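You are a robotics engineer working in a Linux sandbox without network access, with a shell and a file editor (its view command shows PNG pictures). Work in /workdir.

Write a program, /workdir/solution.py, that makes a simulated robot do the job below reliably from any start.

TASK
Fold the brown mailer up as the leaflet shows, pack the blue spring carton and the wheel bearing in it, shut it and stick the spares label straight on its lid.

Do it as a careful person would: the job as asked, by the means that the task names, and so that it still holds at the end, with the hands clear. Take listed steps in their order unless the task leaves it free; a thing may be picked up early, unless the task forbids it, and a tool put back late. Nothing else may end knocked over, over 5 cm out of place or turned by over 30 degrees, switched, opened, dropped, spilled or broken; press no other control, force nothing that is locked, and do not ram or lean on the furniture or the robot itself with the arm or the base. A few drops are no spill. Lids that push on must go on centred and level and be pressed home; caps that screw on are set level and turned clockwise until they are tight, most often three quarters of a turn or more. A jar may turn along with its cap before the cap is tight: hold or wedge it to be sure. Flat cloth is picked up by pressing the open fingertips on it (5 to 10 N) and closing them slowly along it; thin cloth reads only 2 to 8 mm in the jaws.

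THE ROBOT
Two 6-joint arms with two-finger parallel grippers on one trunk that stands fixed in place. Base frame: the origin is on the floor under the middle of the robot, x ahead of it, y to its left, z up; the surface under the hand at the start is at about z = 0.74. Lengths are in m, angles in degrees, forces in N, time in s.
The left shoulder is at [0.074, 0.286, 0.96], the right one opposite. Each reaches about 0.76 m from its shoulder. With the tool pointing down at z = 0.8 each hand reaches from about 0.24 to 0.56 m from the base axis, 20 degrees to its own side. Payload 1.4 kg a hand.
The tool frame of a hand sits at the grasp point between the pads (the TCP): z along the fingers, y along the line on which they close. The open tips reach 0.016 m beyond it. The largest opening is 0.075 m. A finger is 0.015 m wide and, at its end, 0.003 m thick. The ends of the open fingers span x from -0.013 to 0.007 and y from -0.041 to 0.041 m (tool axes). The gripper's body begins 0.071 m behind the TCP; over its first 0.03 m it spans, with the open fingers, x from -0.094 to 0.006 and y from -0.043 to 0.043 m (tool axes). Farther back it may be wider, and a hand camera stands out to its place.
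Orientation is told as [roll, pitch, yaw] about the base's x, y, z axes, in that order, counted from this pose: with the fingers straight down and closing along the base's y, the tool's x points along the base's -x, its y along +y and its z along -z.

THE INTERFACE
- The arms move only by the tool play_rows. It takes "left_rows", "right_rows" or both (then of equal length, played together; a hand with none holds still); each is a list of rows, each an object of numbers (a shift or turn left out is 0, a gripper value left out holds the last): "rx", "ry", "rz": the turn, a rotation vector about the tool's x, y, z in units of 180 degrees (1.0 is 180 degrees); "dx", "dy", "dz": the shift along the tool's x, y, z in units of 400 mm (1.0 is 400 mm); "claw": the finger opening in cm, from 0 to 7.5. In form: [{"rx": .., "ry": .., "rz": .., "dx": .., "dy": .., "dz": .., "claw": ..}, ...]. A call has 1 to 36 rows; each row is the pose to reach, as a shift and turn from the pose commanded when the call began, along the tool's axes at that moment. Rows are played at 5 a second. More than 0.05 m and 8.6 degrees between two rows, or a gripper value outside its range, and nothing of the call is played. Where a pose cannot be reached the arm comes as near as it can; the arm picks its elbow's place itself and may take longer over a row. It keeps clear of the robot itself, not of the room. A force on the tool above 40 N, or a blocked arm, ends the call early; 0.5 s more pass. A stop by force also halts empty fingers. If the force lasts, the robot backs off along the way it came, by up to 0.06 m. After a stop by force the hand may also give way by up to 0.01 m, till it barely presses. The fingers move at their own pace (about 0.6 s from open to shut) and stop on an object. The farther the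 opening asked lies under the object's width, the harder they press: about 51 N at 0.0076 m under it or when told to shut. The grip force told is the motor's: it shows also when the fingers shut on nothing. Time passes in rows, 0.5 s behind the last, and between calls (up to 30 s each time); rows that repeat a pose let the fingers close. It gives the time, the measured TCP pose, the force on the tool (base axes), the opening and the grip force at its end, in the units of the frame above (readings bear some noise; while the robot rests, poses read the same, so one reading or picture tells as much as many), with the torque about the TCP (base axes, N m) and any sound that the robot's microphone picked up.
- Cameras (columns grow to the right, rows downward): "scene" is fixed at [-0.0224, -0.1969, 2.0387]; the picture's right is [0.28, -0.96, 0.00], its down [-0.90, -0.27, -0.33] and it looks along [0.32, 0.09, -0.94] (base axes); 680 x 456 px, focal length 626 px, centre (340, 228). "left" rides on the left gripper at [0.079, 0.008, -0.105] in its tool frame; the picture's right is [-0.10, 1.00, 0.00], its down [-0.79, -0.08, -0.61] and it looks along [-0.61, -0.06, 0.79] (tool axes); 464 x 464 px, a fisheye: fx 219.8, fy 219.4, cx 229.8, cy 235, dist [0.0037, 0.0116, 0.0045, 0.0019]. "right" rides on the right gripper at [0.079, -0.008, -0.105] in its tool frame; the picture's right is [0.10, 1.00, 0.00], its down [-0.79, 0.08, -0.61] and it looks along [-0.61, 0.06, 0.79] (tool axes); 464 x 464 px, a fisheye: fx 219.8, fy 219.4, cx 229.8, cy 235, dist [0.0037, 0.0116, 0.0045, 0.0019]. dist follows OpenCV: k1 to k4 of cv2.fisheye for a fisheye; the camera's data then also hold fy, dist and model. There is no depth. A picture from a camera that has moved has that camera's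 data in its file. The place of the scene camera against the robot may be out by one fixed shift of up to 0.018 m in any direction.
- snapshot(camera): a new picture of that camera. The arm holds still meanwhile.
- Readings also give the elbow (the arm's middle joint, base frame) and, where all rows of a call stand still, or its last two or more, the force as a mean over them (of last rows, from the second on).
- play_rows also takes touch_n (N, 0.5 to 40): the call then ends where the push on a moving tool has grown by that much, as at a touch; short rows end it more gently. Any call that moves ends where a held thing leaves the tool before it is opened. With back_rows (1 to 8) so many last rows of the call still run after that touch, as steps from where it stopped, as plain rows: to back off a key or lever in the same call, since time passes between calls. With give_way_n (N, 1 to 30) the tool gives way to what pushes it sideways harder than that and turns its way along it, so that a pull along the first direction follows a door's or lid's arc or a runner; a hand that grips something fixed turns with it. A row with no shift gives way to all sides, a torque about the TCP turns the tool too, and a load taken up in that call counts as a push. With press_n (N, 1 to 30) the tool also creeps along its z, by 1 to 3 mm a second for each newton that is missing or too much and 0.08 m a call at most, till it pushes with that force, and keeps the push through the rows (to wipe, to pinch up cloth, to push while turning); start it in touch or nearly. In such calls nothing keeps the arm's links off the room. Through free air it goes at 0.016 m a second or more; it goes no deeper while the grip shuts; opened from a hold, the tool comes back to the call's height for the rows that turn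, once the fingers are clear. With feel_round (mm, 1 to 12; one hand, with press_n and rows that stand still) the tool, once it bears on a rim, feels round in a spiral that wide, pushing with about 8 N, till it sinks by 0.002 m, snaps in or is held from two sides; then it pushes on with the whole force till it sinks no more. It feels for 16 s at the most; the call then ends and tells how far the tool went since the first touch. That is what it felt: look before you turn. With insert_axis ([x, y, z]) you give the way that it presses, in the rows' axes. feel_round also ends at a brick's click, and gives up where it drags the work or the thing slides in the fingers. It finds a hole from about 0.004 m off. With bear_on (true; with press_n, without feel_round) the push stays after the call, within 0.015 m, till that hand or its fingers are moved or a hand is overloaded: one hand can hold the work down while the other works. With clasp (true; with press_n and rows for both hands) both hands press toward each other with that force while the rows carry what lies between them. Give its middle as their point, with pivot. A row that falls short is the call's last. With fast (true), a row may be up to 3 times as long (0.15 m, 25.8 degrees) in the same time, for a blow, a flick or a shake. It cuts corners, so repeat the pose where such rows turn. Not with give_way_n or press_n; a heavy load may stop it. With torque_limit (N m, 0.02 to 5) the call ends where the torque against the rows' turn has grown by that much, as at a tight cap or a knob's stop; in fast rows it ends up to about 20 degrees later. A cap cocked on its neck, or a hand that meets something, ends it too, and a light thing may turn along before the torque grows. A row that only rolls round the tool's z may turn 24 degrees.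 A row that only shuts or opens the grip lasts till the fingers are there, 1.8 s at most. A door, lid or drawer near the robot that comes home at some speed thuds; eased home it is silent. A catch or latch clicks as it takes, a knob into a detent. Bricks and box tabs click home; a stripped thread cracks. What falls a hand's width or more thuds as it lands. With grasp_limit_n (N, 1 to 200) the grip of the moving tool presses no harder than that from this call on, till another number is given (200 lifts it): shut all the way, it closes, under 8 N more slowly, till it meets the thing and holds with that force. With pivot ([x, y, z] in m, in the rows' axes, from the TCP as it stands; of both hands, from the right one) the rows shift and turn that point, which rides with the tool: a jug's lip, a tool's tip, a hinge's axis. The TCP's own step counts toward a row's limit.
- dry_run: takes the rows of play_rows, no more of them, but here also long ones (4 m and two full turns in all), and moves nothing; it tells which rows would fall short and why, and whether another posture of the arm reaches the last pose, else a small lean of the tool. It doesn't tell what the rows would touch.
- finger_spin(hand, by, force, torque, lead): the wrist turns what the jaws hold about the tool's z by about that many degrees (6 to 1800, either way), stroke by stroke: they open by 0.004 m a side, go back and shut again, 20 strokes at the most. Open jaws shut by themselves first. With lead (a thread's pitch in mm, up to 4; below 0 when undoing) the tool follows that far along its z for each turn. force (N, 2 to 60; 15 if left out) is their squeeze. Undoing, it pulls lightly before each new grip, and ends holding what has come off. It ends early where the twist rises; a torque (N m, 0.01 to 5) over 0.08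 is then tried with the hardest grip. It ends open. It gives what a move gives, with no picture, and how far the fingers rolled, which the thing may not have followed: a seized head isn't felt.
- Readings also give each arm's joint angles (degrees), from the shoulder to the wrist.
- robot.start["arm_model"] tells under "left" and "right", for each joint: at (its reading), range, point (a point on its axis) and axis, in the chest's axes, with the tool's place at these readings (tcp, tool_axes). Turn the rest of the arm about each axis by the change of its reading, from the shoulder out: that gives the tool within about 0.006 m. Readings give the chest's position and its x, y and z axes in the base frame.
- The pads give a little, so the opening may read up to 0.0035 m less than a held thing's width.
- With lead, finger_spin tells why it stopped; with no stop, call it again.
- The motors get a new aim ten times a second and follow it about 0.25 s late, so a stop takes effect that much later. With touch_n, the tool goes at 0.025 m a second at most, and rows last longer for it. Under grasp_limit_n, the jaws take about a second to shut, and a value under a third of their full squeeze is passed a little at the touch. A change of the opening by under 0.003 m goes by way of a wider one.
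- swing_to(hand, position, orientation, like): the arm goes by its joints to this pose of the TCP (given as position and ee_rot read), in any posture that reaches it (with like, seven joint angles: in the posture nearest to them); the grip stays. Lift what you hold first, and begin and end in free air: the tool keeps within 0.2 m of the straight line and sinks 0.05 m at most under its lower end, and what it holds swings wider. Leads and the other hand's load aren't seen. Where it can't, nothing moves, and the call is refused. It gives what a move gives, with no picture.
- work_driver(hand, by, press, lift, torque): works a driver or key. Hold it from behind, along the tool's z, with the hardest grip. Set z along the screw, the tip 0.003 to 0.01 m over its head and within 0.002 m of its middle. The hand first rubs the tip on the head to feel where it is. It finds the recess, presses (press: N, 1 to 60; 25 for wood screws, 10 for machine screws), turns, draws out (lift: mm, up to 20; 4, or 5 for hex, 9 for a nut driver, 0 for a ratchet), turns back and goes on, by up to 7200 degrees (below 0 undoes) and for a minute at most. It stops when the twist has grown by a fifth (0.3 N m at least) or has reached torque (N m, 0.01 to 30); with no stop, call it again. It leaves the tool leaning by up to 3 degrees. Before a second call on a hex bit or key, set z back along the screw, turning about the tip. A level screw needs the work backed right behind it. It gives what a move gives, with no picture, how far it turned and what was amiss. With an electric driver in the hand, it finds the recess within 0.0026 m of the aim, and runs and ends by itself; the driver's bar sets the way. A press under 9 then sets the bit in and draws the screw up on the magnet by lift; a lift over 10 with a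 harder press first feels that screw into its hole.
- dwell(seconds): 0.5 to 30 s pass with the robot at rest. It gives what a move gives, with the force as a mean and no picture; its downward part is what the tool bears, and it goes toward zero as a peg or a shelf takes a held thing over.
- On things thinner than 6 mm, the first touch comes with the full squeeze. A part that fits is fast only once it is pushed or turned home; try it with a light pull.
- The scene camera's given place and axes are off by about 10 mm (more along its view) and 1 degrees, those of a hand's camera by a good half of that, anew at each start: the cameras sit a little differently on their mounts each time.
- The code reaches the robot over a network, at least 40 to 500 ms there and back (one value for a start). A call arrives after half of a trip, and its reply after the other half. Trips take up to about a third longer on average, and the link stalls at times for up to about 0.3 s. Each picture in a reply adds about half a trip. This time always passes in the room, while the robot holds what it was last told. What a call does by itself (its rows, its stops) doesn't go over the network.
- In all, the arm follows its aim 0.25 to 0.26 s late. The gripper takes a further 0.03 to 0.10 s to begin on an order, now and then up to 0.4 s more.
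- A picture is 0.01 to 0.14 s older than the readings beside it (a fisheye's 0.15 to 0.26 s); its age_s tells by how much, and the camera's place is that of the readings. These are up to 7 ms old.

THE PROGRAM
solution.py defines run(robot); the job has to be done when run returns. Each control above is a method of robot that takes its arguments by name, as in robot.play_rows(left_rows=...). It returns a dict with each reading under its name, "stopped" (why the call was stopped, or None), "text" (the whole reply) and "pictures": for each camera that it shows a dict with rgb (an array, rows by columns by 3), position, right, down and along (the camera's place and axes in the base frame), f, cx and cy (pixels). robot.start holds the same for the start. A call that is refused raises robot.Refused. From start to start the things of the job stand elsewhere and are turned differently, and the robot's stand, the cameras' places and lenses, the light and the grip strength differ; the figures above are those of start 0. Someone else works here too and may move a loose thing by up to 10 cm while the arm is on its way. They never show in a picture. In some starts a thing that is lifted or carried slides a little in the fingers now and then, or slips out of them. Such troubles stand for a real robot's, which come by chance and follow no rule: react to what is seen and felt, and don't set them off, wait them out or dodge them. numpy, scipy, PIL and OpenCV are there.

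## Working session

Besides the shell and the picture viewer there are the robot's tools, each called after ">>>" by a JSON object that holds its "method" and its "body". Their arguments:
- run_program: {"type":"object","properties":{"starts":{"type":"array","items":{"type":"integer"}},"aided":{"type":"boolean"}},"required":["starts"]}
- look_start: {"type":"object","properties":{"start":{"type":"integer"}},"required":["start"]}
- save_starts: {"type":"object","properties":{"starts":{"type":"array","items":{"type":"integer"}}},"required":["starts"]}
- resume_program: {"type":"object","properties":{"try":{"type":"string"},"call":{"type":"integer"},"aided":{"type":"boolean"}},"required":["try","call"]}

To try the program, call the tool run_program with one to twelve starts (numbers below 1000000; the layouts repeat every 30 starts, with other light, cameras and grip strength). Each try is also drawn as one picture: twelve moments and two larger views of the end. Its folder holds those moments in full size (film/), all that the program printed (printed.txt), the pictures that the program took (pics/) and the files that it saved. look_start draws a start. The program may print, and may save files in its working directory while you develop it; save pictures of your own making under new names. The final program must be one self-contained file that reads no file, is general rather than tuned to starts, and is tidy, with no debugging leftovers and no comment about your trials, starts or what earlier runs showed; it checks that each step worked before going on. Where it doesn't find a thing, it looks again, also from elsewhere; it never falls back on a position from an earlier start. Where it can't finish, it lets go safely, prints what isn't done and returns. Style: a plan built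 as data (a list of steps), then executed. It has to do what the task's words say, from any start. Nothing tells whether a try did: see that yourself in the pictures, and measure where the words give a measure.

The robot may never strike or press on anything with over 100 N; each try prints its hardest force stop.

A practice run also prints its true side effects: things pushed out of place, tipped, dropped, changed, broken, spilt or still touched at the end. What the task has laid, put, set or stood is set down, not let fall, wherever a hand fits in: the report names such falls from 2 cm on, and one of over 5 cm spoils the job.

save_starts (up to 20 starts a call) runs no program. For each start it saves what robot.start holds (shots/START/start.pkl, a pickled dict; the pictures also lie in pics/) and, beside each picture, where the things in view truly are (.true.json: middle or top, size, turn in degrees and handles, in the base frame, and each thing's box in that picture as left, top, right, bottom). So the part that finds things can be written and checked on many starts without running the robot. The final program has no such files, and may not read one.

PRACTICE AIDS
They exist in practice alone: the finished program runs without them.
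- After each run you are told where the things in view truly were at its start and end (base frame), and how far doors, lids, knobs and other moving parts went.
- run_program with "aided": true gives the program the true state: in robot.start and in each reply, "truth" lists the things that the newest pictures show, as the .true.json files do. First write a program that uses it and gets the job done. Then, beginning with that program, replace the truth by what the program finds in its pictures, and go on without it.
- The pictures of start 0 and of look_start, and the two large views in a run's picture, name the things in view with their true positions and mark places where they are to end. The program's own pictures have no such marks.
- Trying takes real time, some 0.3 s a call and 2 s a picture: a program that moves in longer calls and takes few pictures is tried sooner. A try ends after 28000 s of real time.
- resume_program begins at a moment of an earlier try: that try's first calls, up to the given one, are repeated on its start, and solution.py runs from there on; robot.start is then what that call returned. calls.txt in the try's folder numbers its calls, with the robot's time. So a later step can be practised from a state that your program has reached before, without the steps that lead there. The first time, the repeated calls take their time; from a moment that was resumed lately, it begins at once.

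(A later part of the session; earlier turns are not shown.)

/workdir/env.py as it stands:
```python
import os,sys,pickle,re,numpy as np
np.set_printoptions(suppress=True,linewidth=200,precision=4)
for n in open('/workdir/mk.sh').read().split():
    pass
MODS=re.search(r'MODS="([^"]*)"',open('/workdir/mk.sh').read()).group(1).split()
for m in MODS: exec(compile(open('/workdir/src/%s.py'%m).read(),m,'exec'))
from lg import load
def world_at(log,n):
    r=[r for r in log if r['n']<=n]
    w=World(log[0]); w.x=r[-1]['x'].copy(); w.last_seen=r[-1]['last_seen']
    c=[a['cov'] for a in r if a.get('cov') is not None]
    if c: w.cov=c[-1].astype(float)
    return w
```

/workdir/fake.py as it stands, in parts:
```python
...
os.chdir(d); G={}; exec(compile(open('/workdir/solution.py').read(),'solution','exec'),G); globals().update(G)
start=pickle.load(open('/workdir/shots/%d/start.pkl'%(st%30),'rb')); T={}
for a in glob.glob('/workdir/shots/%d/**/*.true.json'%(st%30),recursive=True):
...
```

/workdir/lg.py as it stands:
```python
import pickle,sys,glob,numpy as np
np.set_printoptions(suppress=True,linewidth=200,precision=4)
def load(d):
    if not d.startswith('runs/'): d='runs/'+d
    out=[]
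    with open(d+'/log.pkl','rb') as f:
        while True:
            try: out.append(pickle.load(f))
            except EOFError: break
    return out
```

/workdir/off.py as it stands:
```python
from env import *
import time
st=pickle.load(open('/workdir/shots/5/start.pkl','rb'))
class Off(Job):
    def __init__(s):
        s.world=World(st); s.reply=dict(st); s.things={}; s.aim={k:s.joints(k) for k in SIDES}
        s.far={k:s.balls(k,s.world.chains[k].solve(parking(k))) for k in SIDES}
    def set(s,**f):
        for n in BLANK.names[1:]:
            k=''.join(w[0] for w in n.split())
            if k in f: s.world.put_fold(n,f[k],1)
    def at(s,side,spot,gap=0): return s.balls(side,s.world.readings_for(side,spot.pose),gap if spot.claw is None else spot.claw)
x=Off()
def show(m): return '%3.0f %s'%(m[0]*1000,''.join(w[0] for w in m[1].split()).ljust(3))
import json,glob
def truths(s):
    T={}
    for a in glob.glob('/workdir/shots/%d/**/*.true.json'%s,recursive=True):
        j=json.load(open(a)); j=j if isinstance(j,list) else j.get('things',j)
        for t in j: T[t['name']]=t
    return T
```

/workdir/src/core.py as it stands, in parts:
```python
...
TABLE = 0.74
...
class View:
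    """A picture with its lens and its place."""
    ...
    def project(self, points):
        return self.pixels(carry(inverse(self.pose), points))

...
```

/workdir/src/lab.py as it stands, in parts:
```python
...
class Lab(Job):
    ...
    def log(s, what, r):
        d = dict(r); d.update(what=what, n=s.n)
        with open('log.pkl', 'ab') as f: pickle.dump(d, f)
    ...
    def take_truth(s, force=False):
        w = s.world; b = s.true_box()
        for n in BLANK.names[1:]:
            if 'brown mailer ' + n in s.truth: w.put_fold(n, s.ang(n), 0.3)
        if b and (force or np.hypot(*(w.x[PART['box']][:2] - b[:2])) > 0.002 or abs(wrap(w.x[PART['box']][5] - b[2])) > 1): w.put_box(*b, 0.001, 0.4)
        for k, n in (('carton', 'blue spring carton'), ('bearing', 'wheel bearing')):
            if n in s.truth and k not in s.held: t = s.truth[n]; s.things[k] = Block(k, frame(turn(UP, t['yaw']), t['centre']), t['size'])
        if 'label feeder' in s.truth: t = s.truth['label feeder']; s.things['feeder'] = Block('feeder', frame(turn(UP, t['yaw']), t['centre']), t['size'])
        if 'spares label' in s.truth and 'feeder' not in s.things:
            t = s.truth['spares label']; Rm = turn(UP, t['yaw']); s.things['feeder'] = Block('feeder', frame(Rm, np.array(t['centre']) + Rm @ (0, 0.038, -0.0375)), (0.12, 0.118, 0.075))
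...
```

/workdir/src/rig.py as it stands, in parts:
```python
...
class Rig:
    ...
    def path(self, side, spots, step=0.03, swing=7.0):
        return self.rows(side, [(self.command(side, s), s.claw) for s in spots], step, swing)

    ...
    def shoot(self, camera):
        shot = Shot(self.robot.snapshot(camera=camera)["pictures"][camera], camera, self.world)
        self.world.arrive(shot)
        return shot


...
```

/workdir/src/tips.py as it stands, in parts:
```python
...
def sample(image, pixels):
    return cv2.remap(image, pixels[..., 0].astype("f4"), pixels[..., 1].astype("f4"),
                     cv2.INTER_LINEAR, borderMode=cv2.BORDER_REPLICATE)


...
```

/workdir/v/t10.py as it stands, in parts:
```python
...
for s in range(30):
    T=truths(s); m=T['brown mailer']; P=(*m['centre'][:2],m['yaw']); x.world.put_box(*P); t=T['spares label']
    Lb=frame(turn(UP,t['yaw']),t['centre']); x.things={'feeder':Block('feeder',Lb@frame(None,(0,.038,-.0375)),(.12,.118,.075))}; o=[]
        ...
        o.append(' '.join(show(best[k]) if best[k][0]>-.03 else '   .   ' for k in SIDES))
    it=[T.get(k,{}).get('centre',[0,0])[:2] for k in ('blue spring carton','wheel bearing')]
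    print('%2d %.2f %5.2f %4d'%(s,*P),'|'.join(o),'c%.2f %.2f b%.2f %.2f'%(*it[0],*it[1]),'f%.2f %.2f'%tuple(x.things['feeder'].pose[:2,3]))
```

View /workdir/v/a.png

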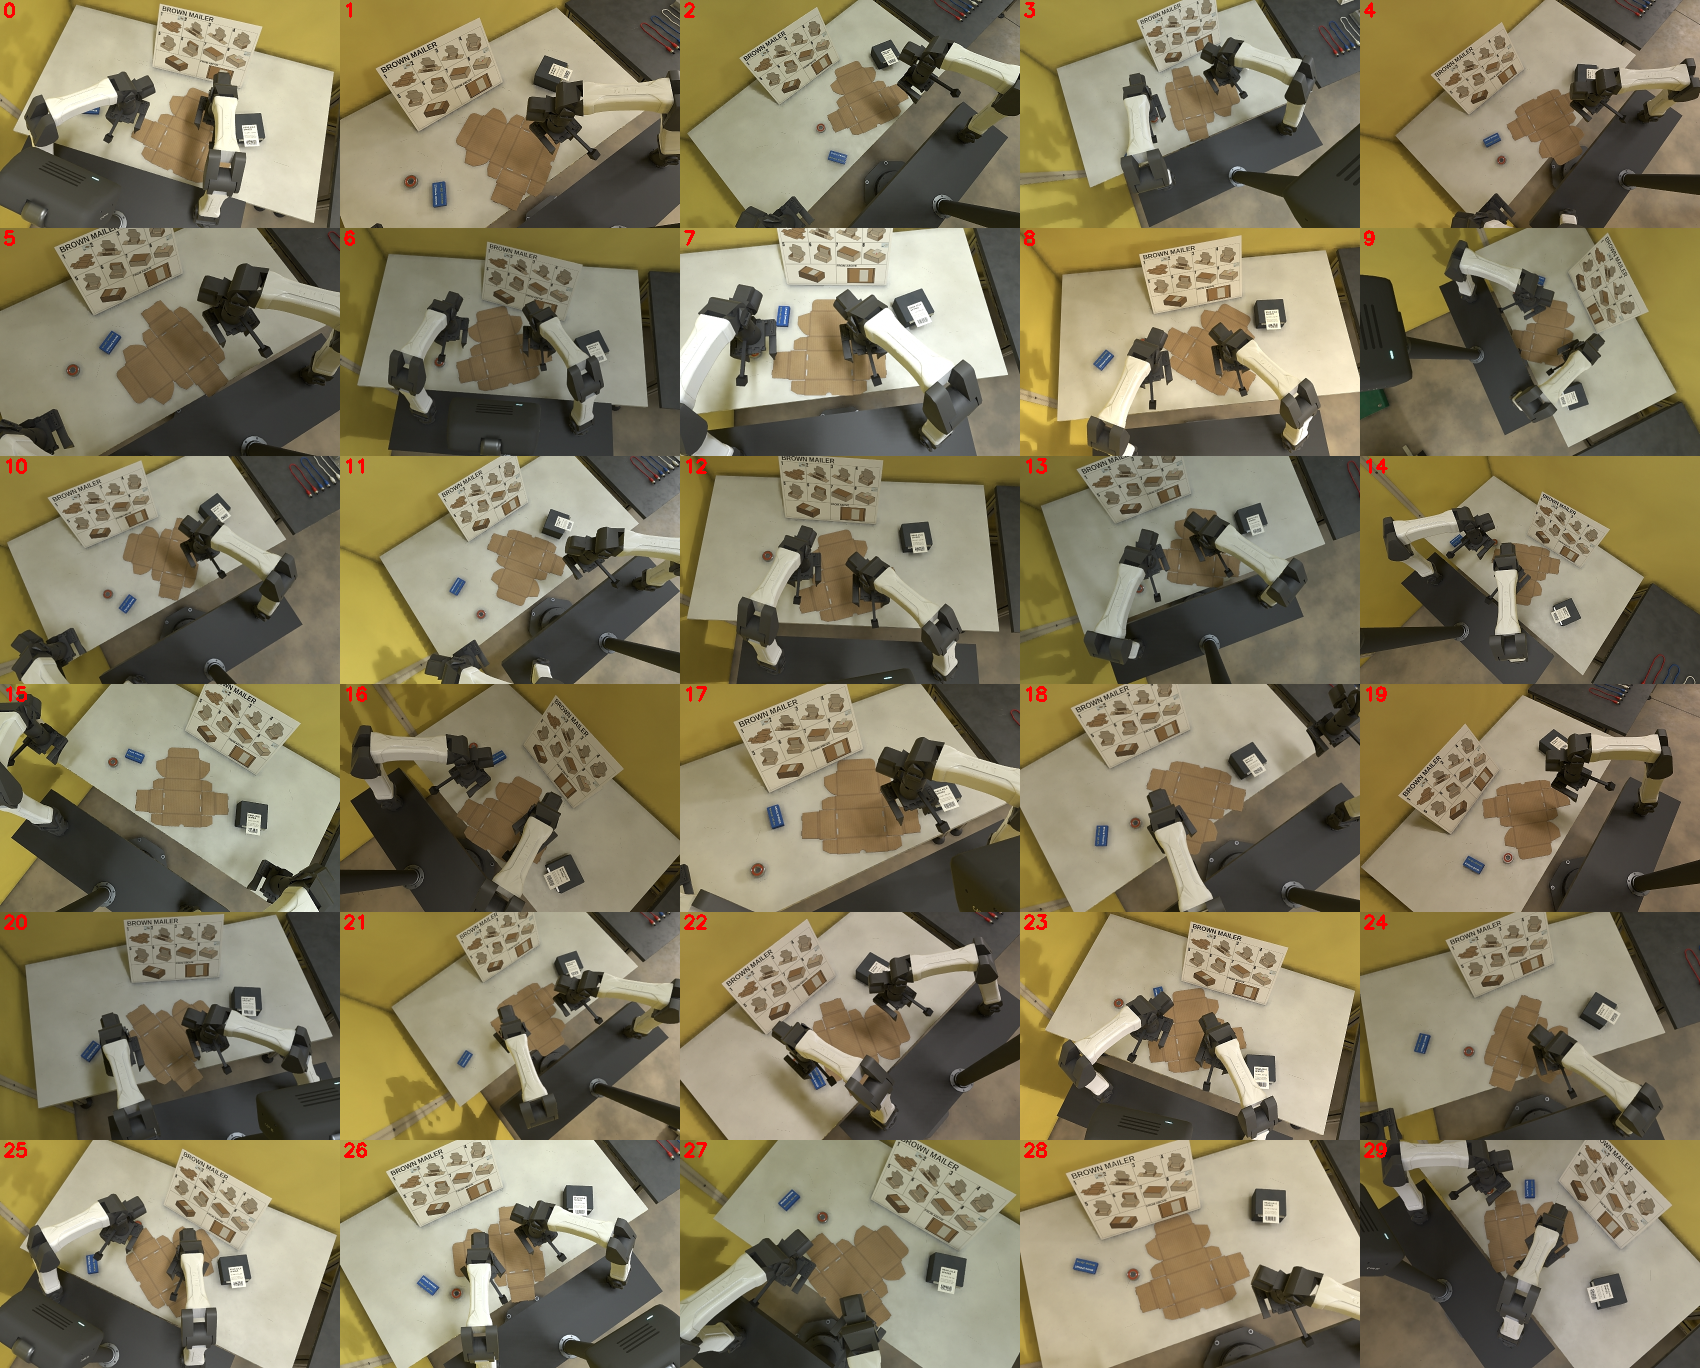

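```bash
cd /workdir; cat > v/t11.py <<'E'
import sys; sys.path.insert(0,'/workdir')
from off import *
rows=[[],[],[],[],[],[]]
for s in range(30):
    S=pickle.load(open('shots/%d/start.pkl'%s,'rb')); T=truths(s)
    for i,(n,cams) in enumerate((('blue spring carton',('left','scene')),('wheel bearing',('left','scene')),('spares label',('right','scene')))):
      for j,c in enumerate(cams):
        J=json.load(open('shots/%d/pics/000_%s.true.json'%(s,c)))['things']
        if n not in [t['name'] for t in J] or len(rows[2*i+j])>=10: continue
        v=View(S['pictures'][c]); t=T[n]; g=np.linspace(.08,-.08,160)*(1.4 if i==2 else 1); X,Y=np.meshgrid(g,g,indexing='ij')
        P=np.stack([X+t['centre'][0],Y+t['centre'][1],0*X+t['foot_top_z'][1]],-1)
        im=sample(v.rgb,v.project(P))[...,::-1].copy(); cv2.putText(im,str(s),(2,12),0,.4,(0,0,255),1); rows[2*i+j].append(im)
cv2.imwrite('v/a.png',np.vstack([np.hstack(r+[r[0]*0]*(10-len(r))) for r in rows]))
for s in range(30):
    T=truths(s); o=[(k,t['centre'],t['size'],t['yaw'],t.get('tilt')) for k,t in T.items() if 'leaf' in k or not ('brown' in k or k in('blue spring carton','wheel bearing','spares label','label feeder'))]
    S=pickle.load(open('shots/%d/start.pkl'%s,'rb'))
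    if o or abs(S['left_position'][1])>.5: print(s,o,S['left_position'],S['right_position'])
E
python v/t11.py
```

```text
1 [] [0.2619, 0.5877, 0.9562] [0.2736, -0.0159, 0.955]
11 [] [0.2269, 0.5043, 0.9545] [0.2674, -0.0602, 0.9971]
17 [] [0.3025, 0.5552, 0.9554] [0.2521, -0.1034, 1.0167]
28 [] [0.1936, 0.5215, 1.0233] [0.2703, -0.0357, 0.9555]
```

View /workdir/v/a.png

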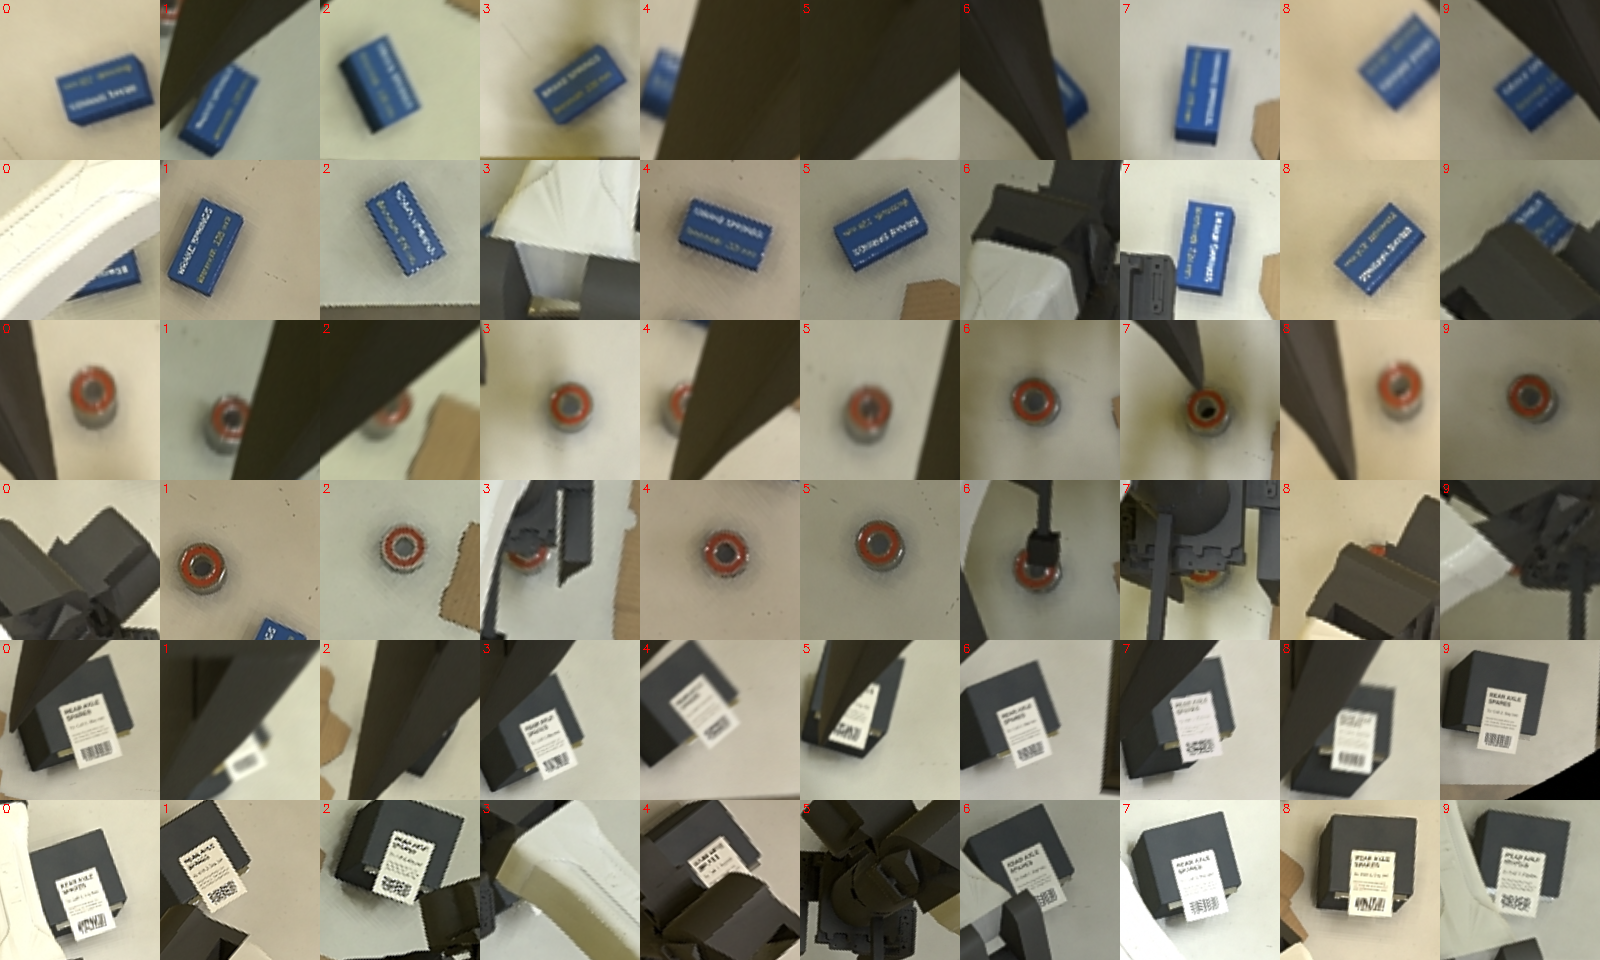

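```bash
cd /workdir; cat > v/t12.py <<'E'
import sys; sys.path.insert(0,'/workdir')
from off import *
ims=[]
for s in (0,2,5,7,9,15,17,28):
    S=pickle.load(open('shots/%d/start.pkl'%s,'rb')); v=View(S['pictures']['scene'])
    X,Y=np.meshgrid(np.arange(1.15,.1,-.003),np.arange(.68,-.62,-.003),indexing='ij')
    im=sample(v.rgb,v.project(np.stack([X,Y,0*X+TABLE],-1)))[...,::-1].copy()
    for k in range(2,12): r=int((1.15-k/10)/.003); im[r,::4]=(255,0,0); cv2.putText(im,'%.1f'%(k/10),(0,r),0,.35,(255,0,0),1)
    im[::4,int(.68/.003)]=(255,0,0); cv2.putText(im,'%d cam %.2f %.2f %.2f'%(s,*v.pose[:3,3]),(30,12),0,.45,(0,0,255),1); ims.append(im)
cv2.imwrite('v/a.png',np.vstack([np.hstack(ims[:4]),np.hstack(ims[4:])]))
print(np.array([pickle.load(open('shots/%d/start.pkl'%s,'rb'))['pictures']['scene']['position'] for s in range(30)]).round(2).T)
E
python v/t12.py; grep -l leaflet runs/*/*.txt | head; python - <<'E'
from lg import *
for r in load('039_start5')+load('019_start5'):
    for t in r.get('truth',[]):
        if 'leaf' in t['name']: print(t); break
    else: continue
    break
E
```

```text
[[-0.02  0.13  0.29  0.09  0.31  0.16 -0.05  0.14  0.08  0.2   0.25  0.31  0.06  0.23  0.18  0.2   0.24  0.04  0.22  0.26 -0.01  0.31  0.1   0.02  0.28  0.04  0.15  0.37  0.3   0.11]
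 [-0.2   0.3   0.19  0.21  0.26  0.2  -0.04 -0.06  0.06 -0.15  0.04  0.3   0.05 -0.01 -0.25 -0.12 -0.21  0.19  0.25  0.29  0.24  0.22  0.43 -0.07 -0.01 -0.21  0.19  0.03  0.23 -0.32]
 [ 2.04  1.75  1.77  1.77  1.79  1.73  2.13  1.72  2.08  1.79  1.79  1.76  2.05  1.77  1.77  1.8   1.75  1.82  1.78  1.78  2.06  1.78  1.99  2.11  1.86  2.11  2.09  1.76  1.82  2.05]]
{'name': 'leaflet', 'centre': [0.767, 0.052, 0.873], 'size': [0.42, 0.193, 0.265], 'yaw': -90.0, 'tilt': 0, 'foot_top_z': [0.74, 1.005]}
```

View /workdir/v/a.png

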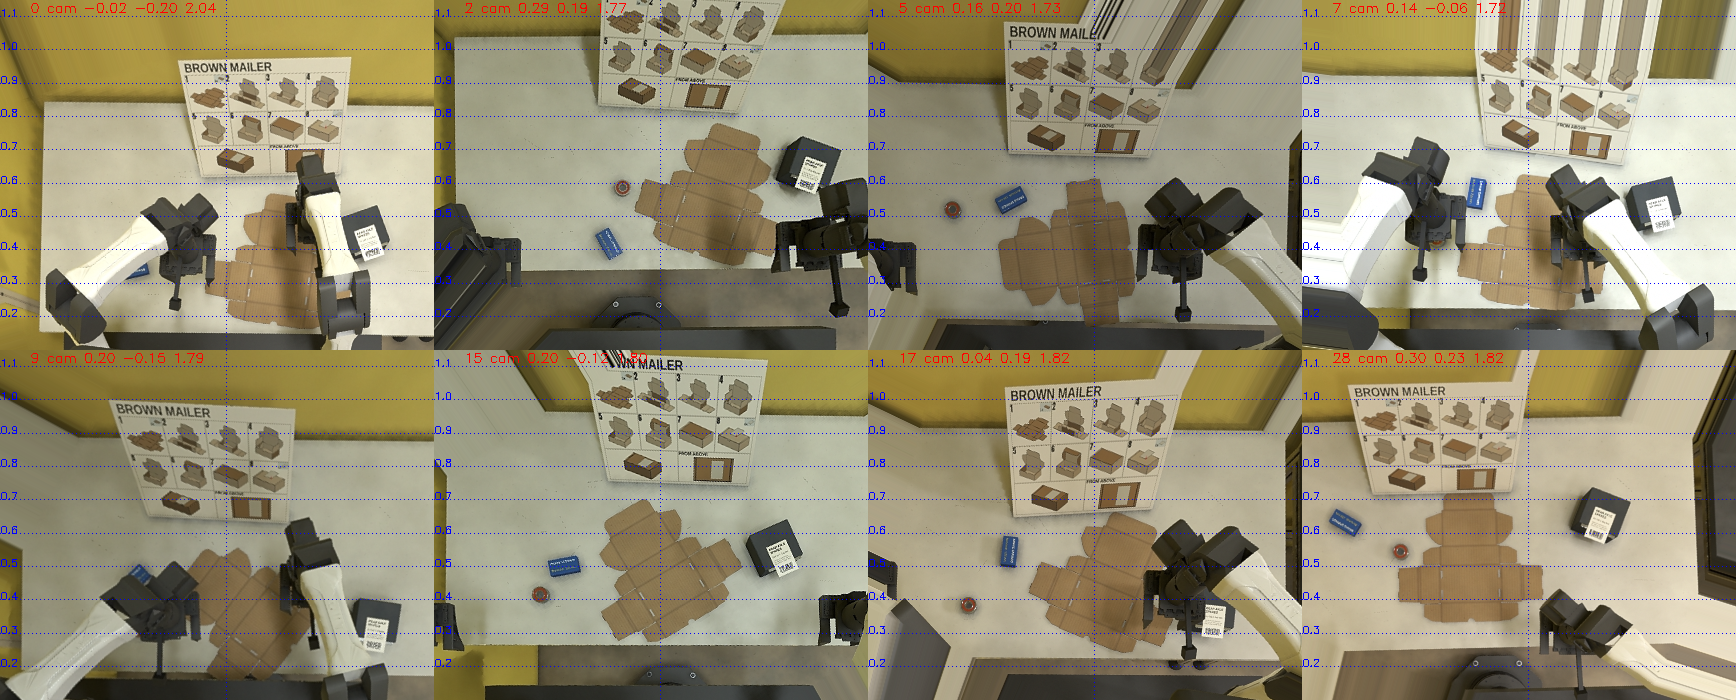

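```bash
cd /workdir; cat > v/t13.py <<'E'
import sys; sys.path.insert(0,'/workdir')
from off import *
def white(v):
    X,Y=np.meshgrid(np.arange(.34,.62,.01),np.arange(-.5,.5,.01)); P=np.stack([X,Y,0*X+TABLE],-1).reshape(1,-1,3); px=v.project(P)
    h,w=v.rgb.shape[:2]; ok=((px>0)&(px<(w,h))).all(-1)[0]; c=sample(v.rgb,px)[0][ok].astype(float)
    lo,hi=np.percentile(c[:,2],(72,92)); return np.median(c[(c[:,2]>=lo)&(c[:,2]<=hi)],0)
ims=[]
for s in (0,4,7,9,13,16,22,27):
  S=pickle.load(open('shots/%d/start.pkl'%s,'rb')); col=[]
  for c in ('scene','left'):
    v=View(S['pictures'][c]); W=white(v); l=np.log((cv2.GaussianBlur(v.rgb.astype('f4'),(0,0),.7)+4)/(W+4)); red=l[...,0]-l[...,1]; warm=l[...,0]-l[...,2]
    q=np.digitize(red,(.06,.12,.18,.24,.34,.5)); pal=np.array([(90,90,90),(255,0,0),(255,255,0),(0,200,0),(0,255,255),(0,128,255),(0,0,255)],'u1'); im=pal[q]; im[warm<-.5]=(255,0,255); im[l.max(-1)<-1.2]=0
    col.append(cv2.resize(im,(400,268 if c=='scene' else 400),interpolation=cv2.INTER_NEAREST))
  ims.append(np.vstack(col))
cv2.imwrite('v/a.png',np.vstack([np.hstack(ims[:4]),np.hstack(ims[4:])]))
E
python v/t13.py
```

```text
(no output)
```

View /workdir/v/a.png

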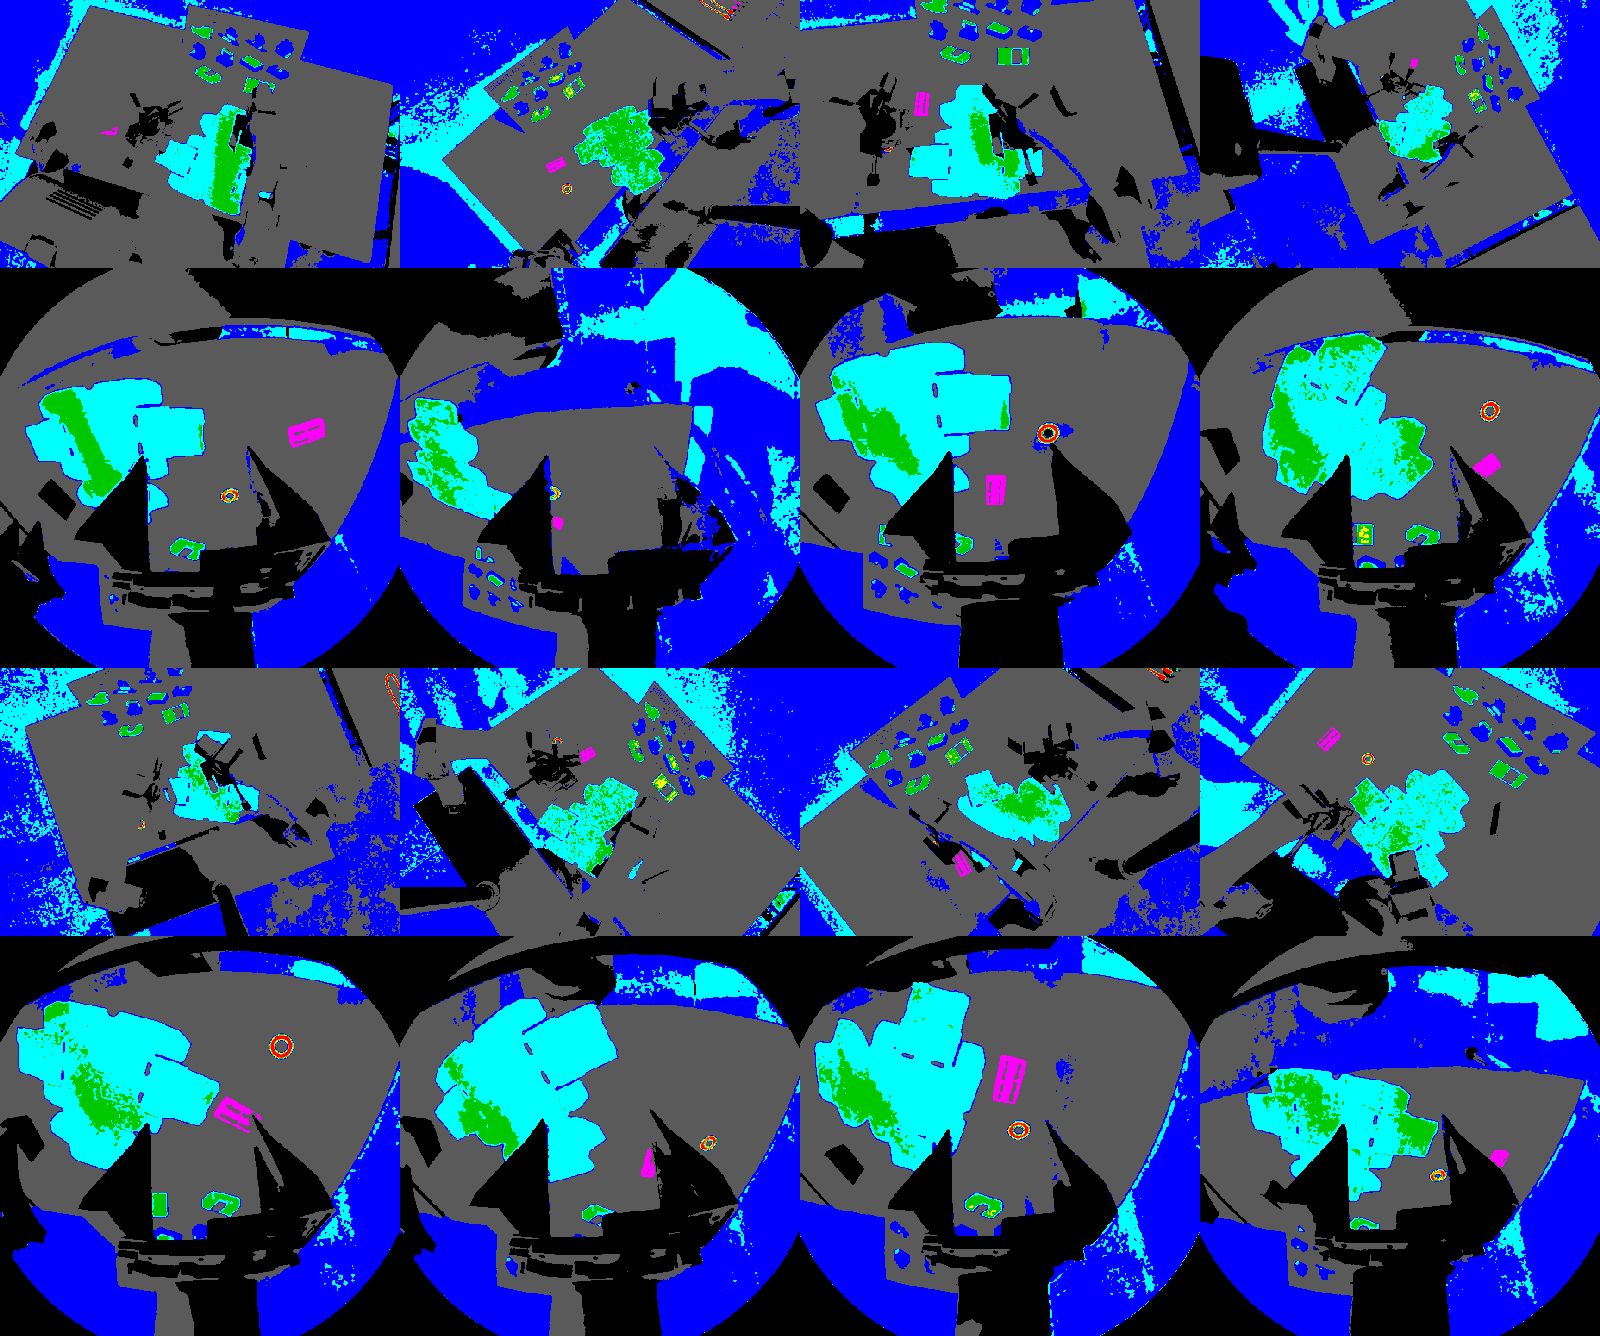

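```bash
cd /workdir && wc -l src/*.py && cat mk.sh
```

```text
    54 src/clear.py
   228 src/core.py
    64 src/exp.py
    54 src/flat0.py
   338 src/job.py
   136 src/lab.py
   112 src/mailer.py
   237 src/moves.py
   203 src/moves0.py
     1 src/res.py
   212 src/rig.py
    50 src/rig0.py
    94 src/sight.py
   251 src/spots.py
    46 src/tips.py
   144 src/world.py
    51 src/x0.py
    28 src/x1.py
    15 src/x10.py
    40 src/x11.py
    63 src/x12.py
    70 src/x13.py
    64 src/x14.py
    51 src/x15.py
    21 src/x16.py
    33 src/x17.py
    28 src/x2.py
    54 src/x3.py
    74 src/x4.py
    41 src/x5.py
    63 src/x6.py
    23 src/x7.py
    24 src/x8.py
    30 src/x9.py
    39 src/y1.py
     3 src/y2.py
     6 src/y3.py
     6 src/y4.py
  3051 total
MODS="core tips mailer world sight clear rig spots moves job lab"
cd /workdir; for m in $MODS "$@"; do cat src/$m.py; done > solution.py; python -m py_compile solution.py
```

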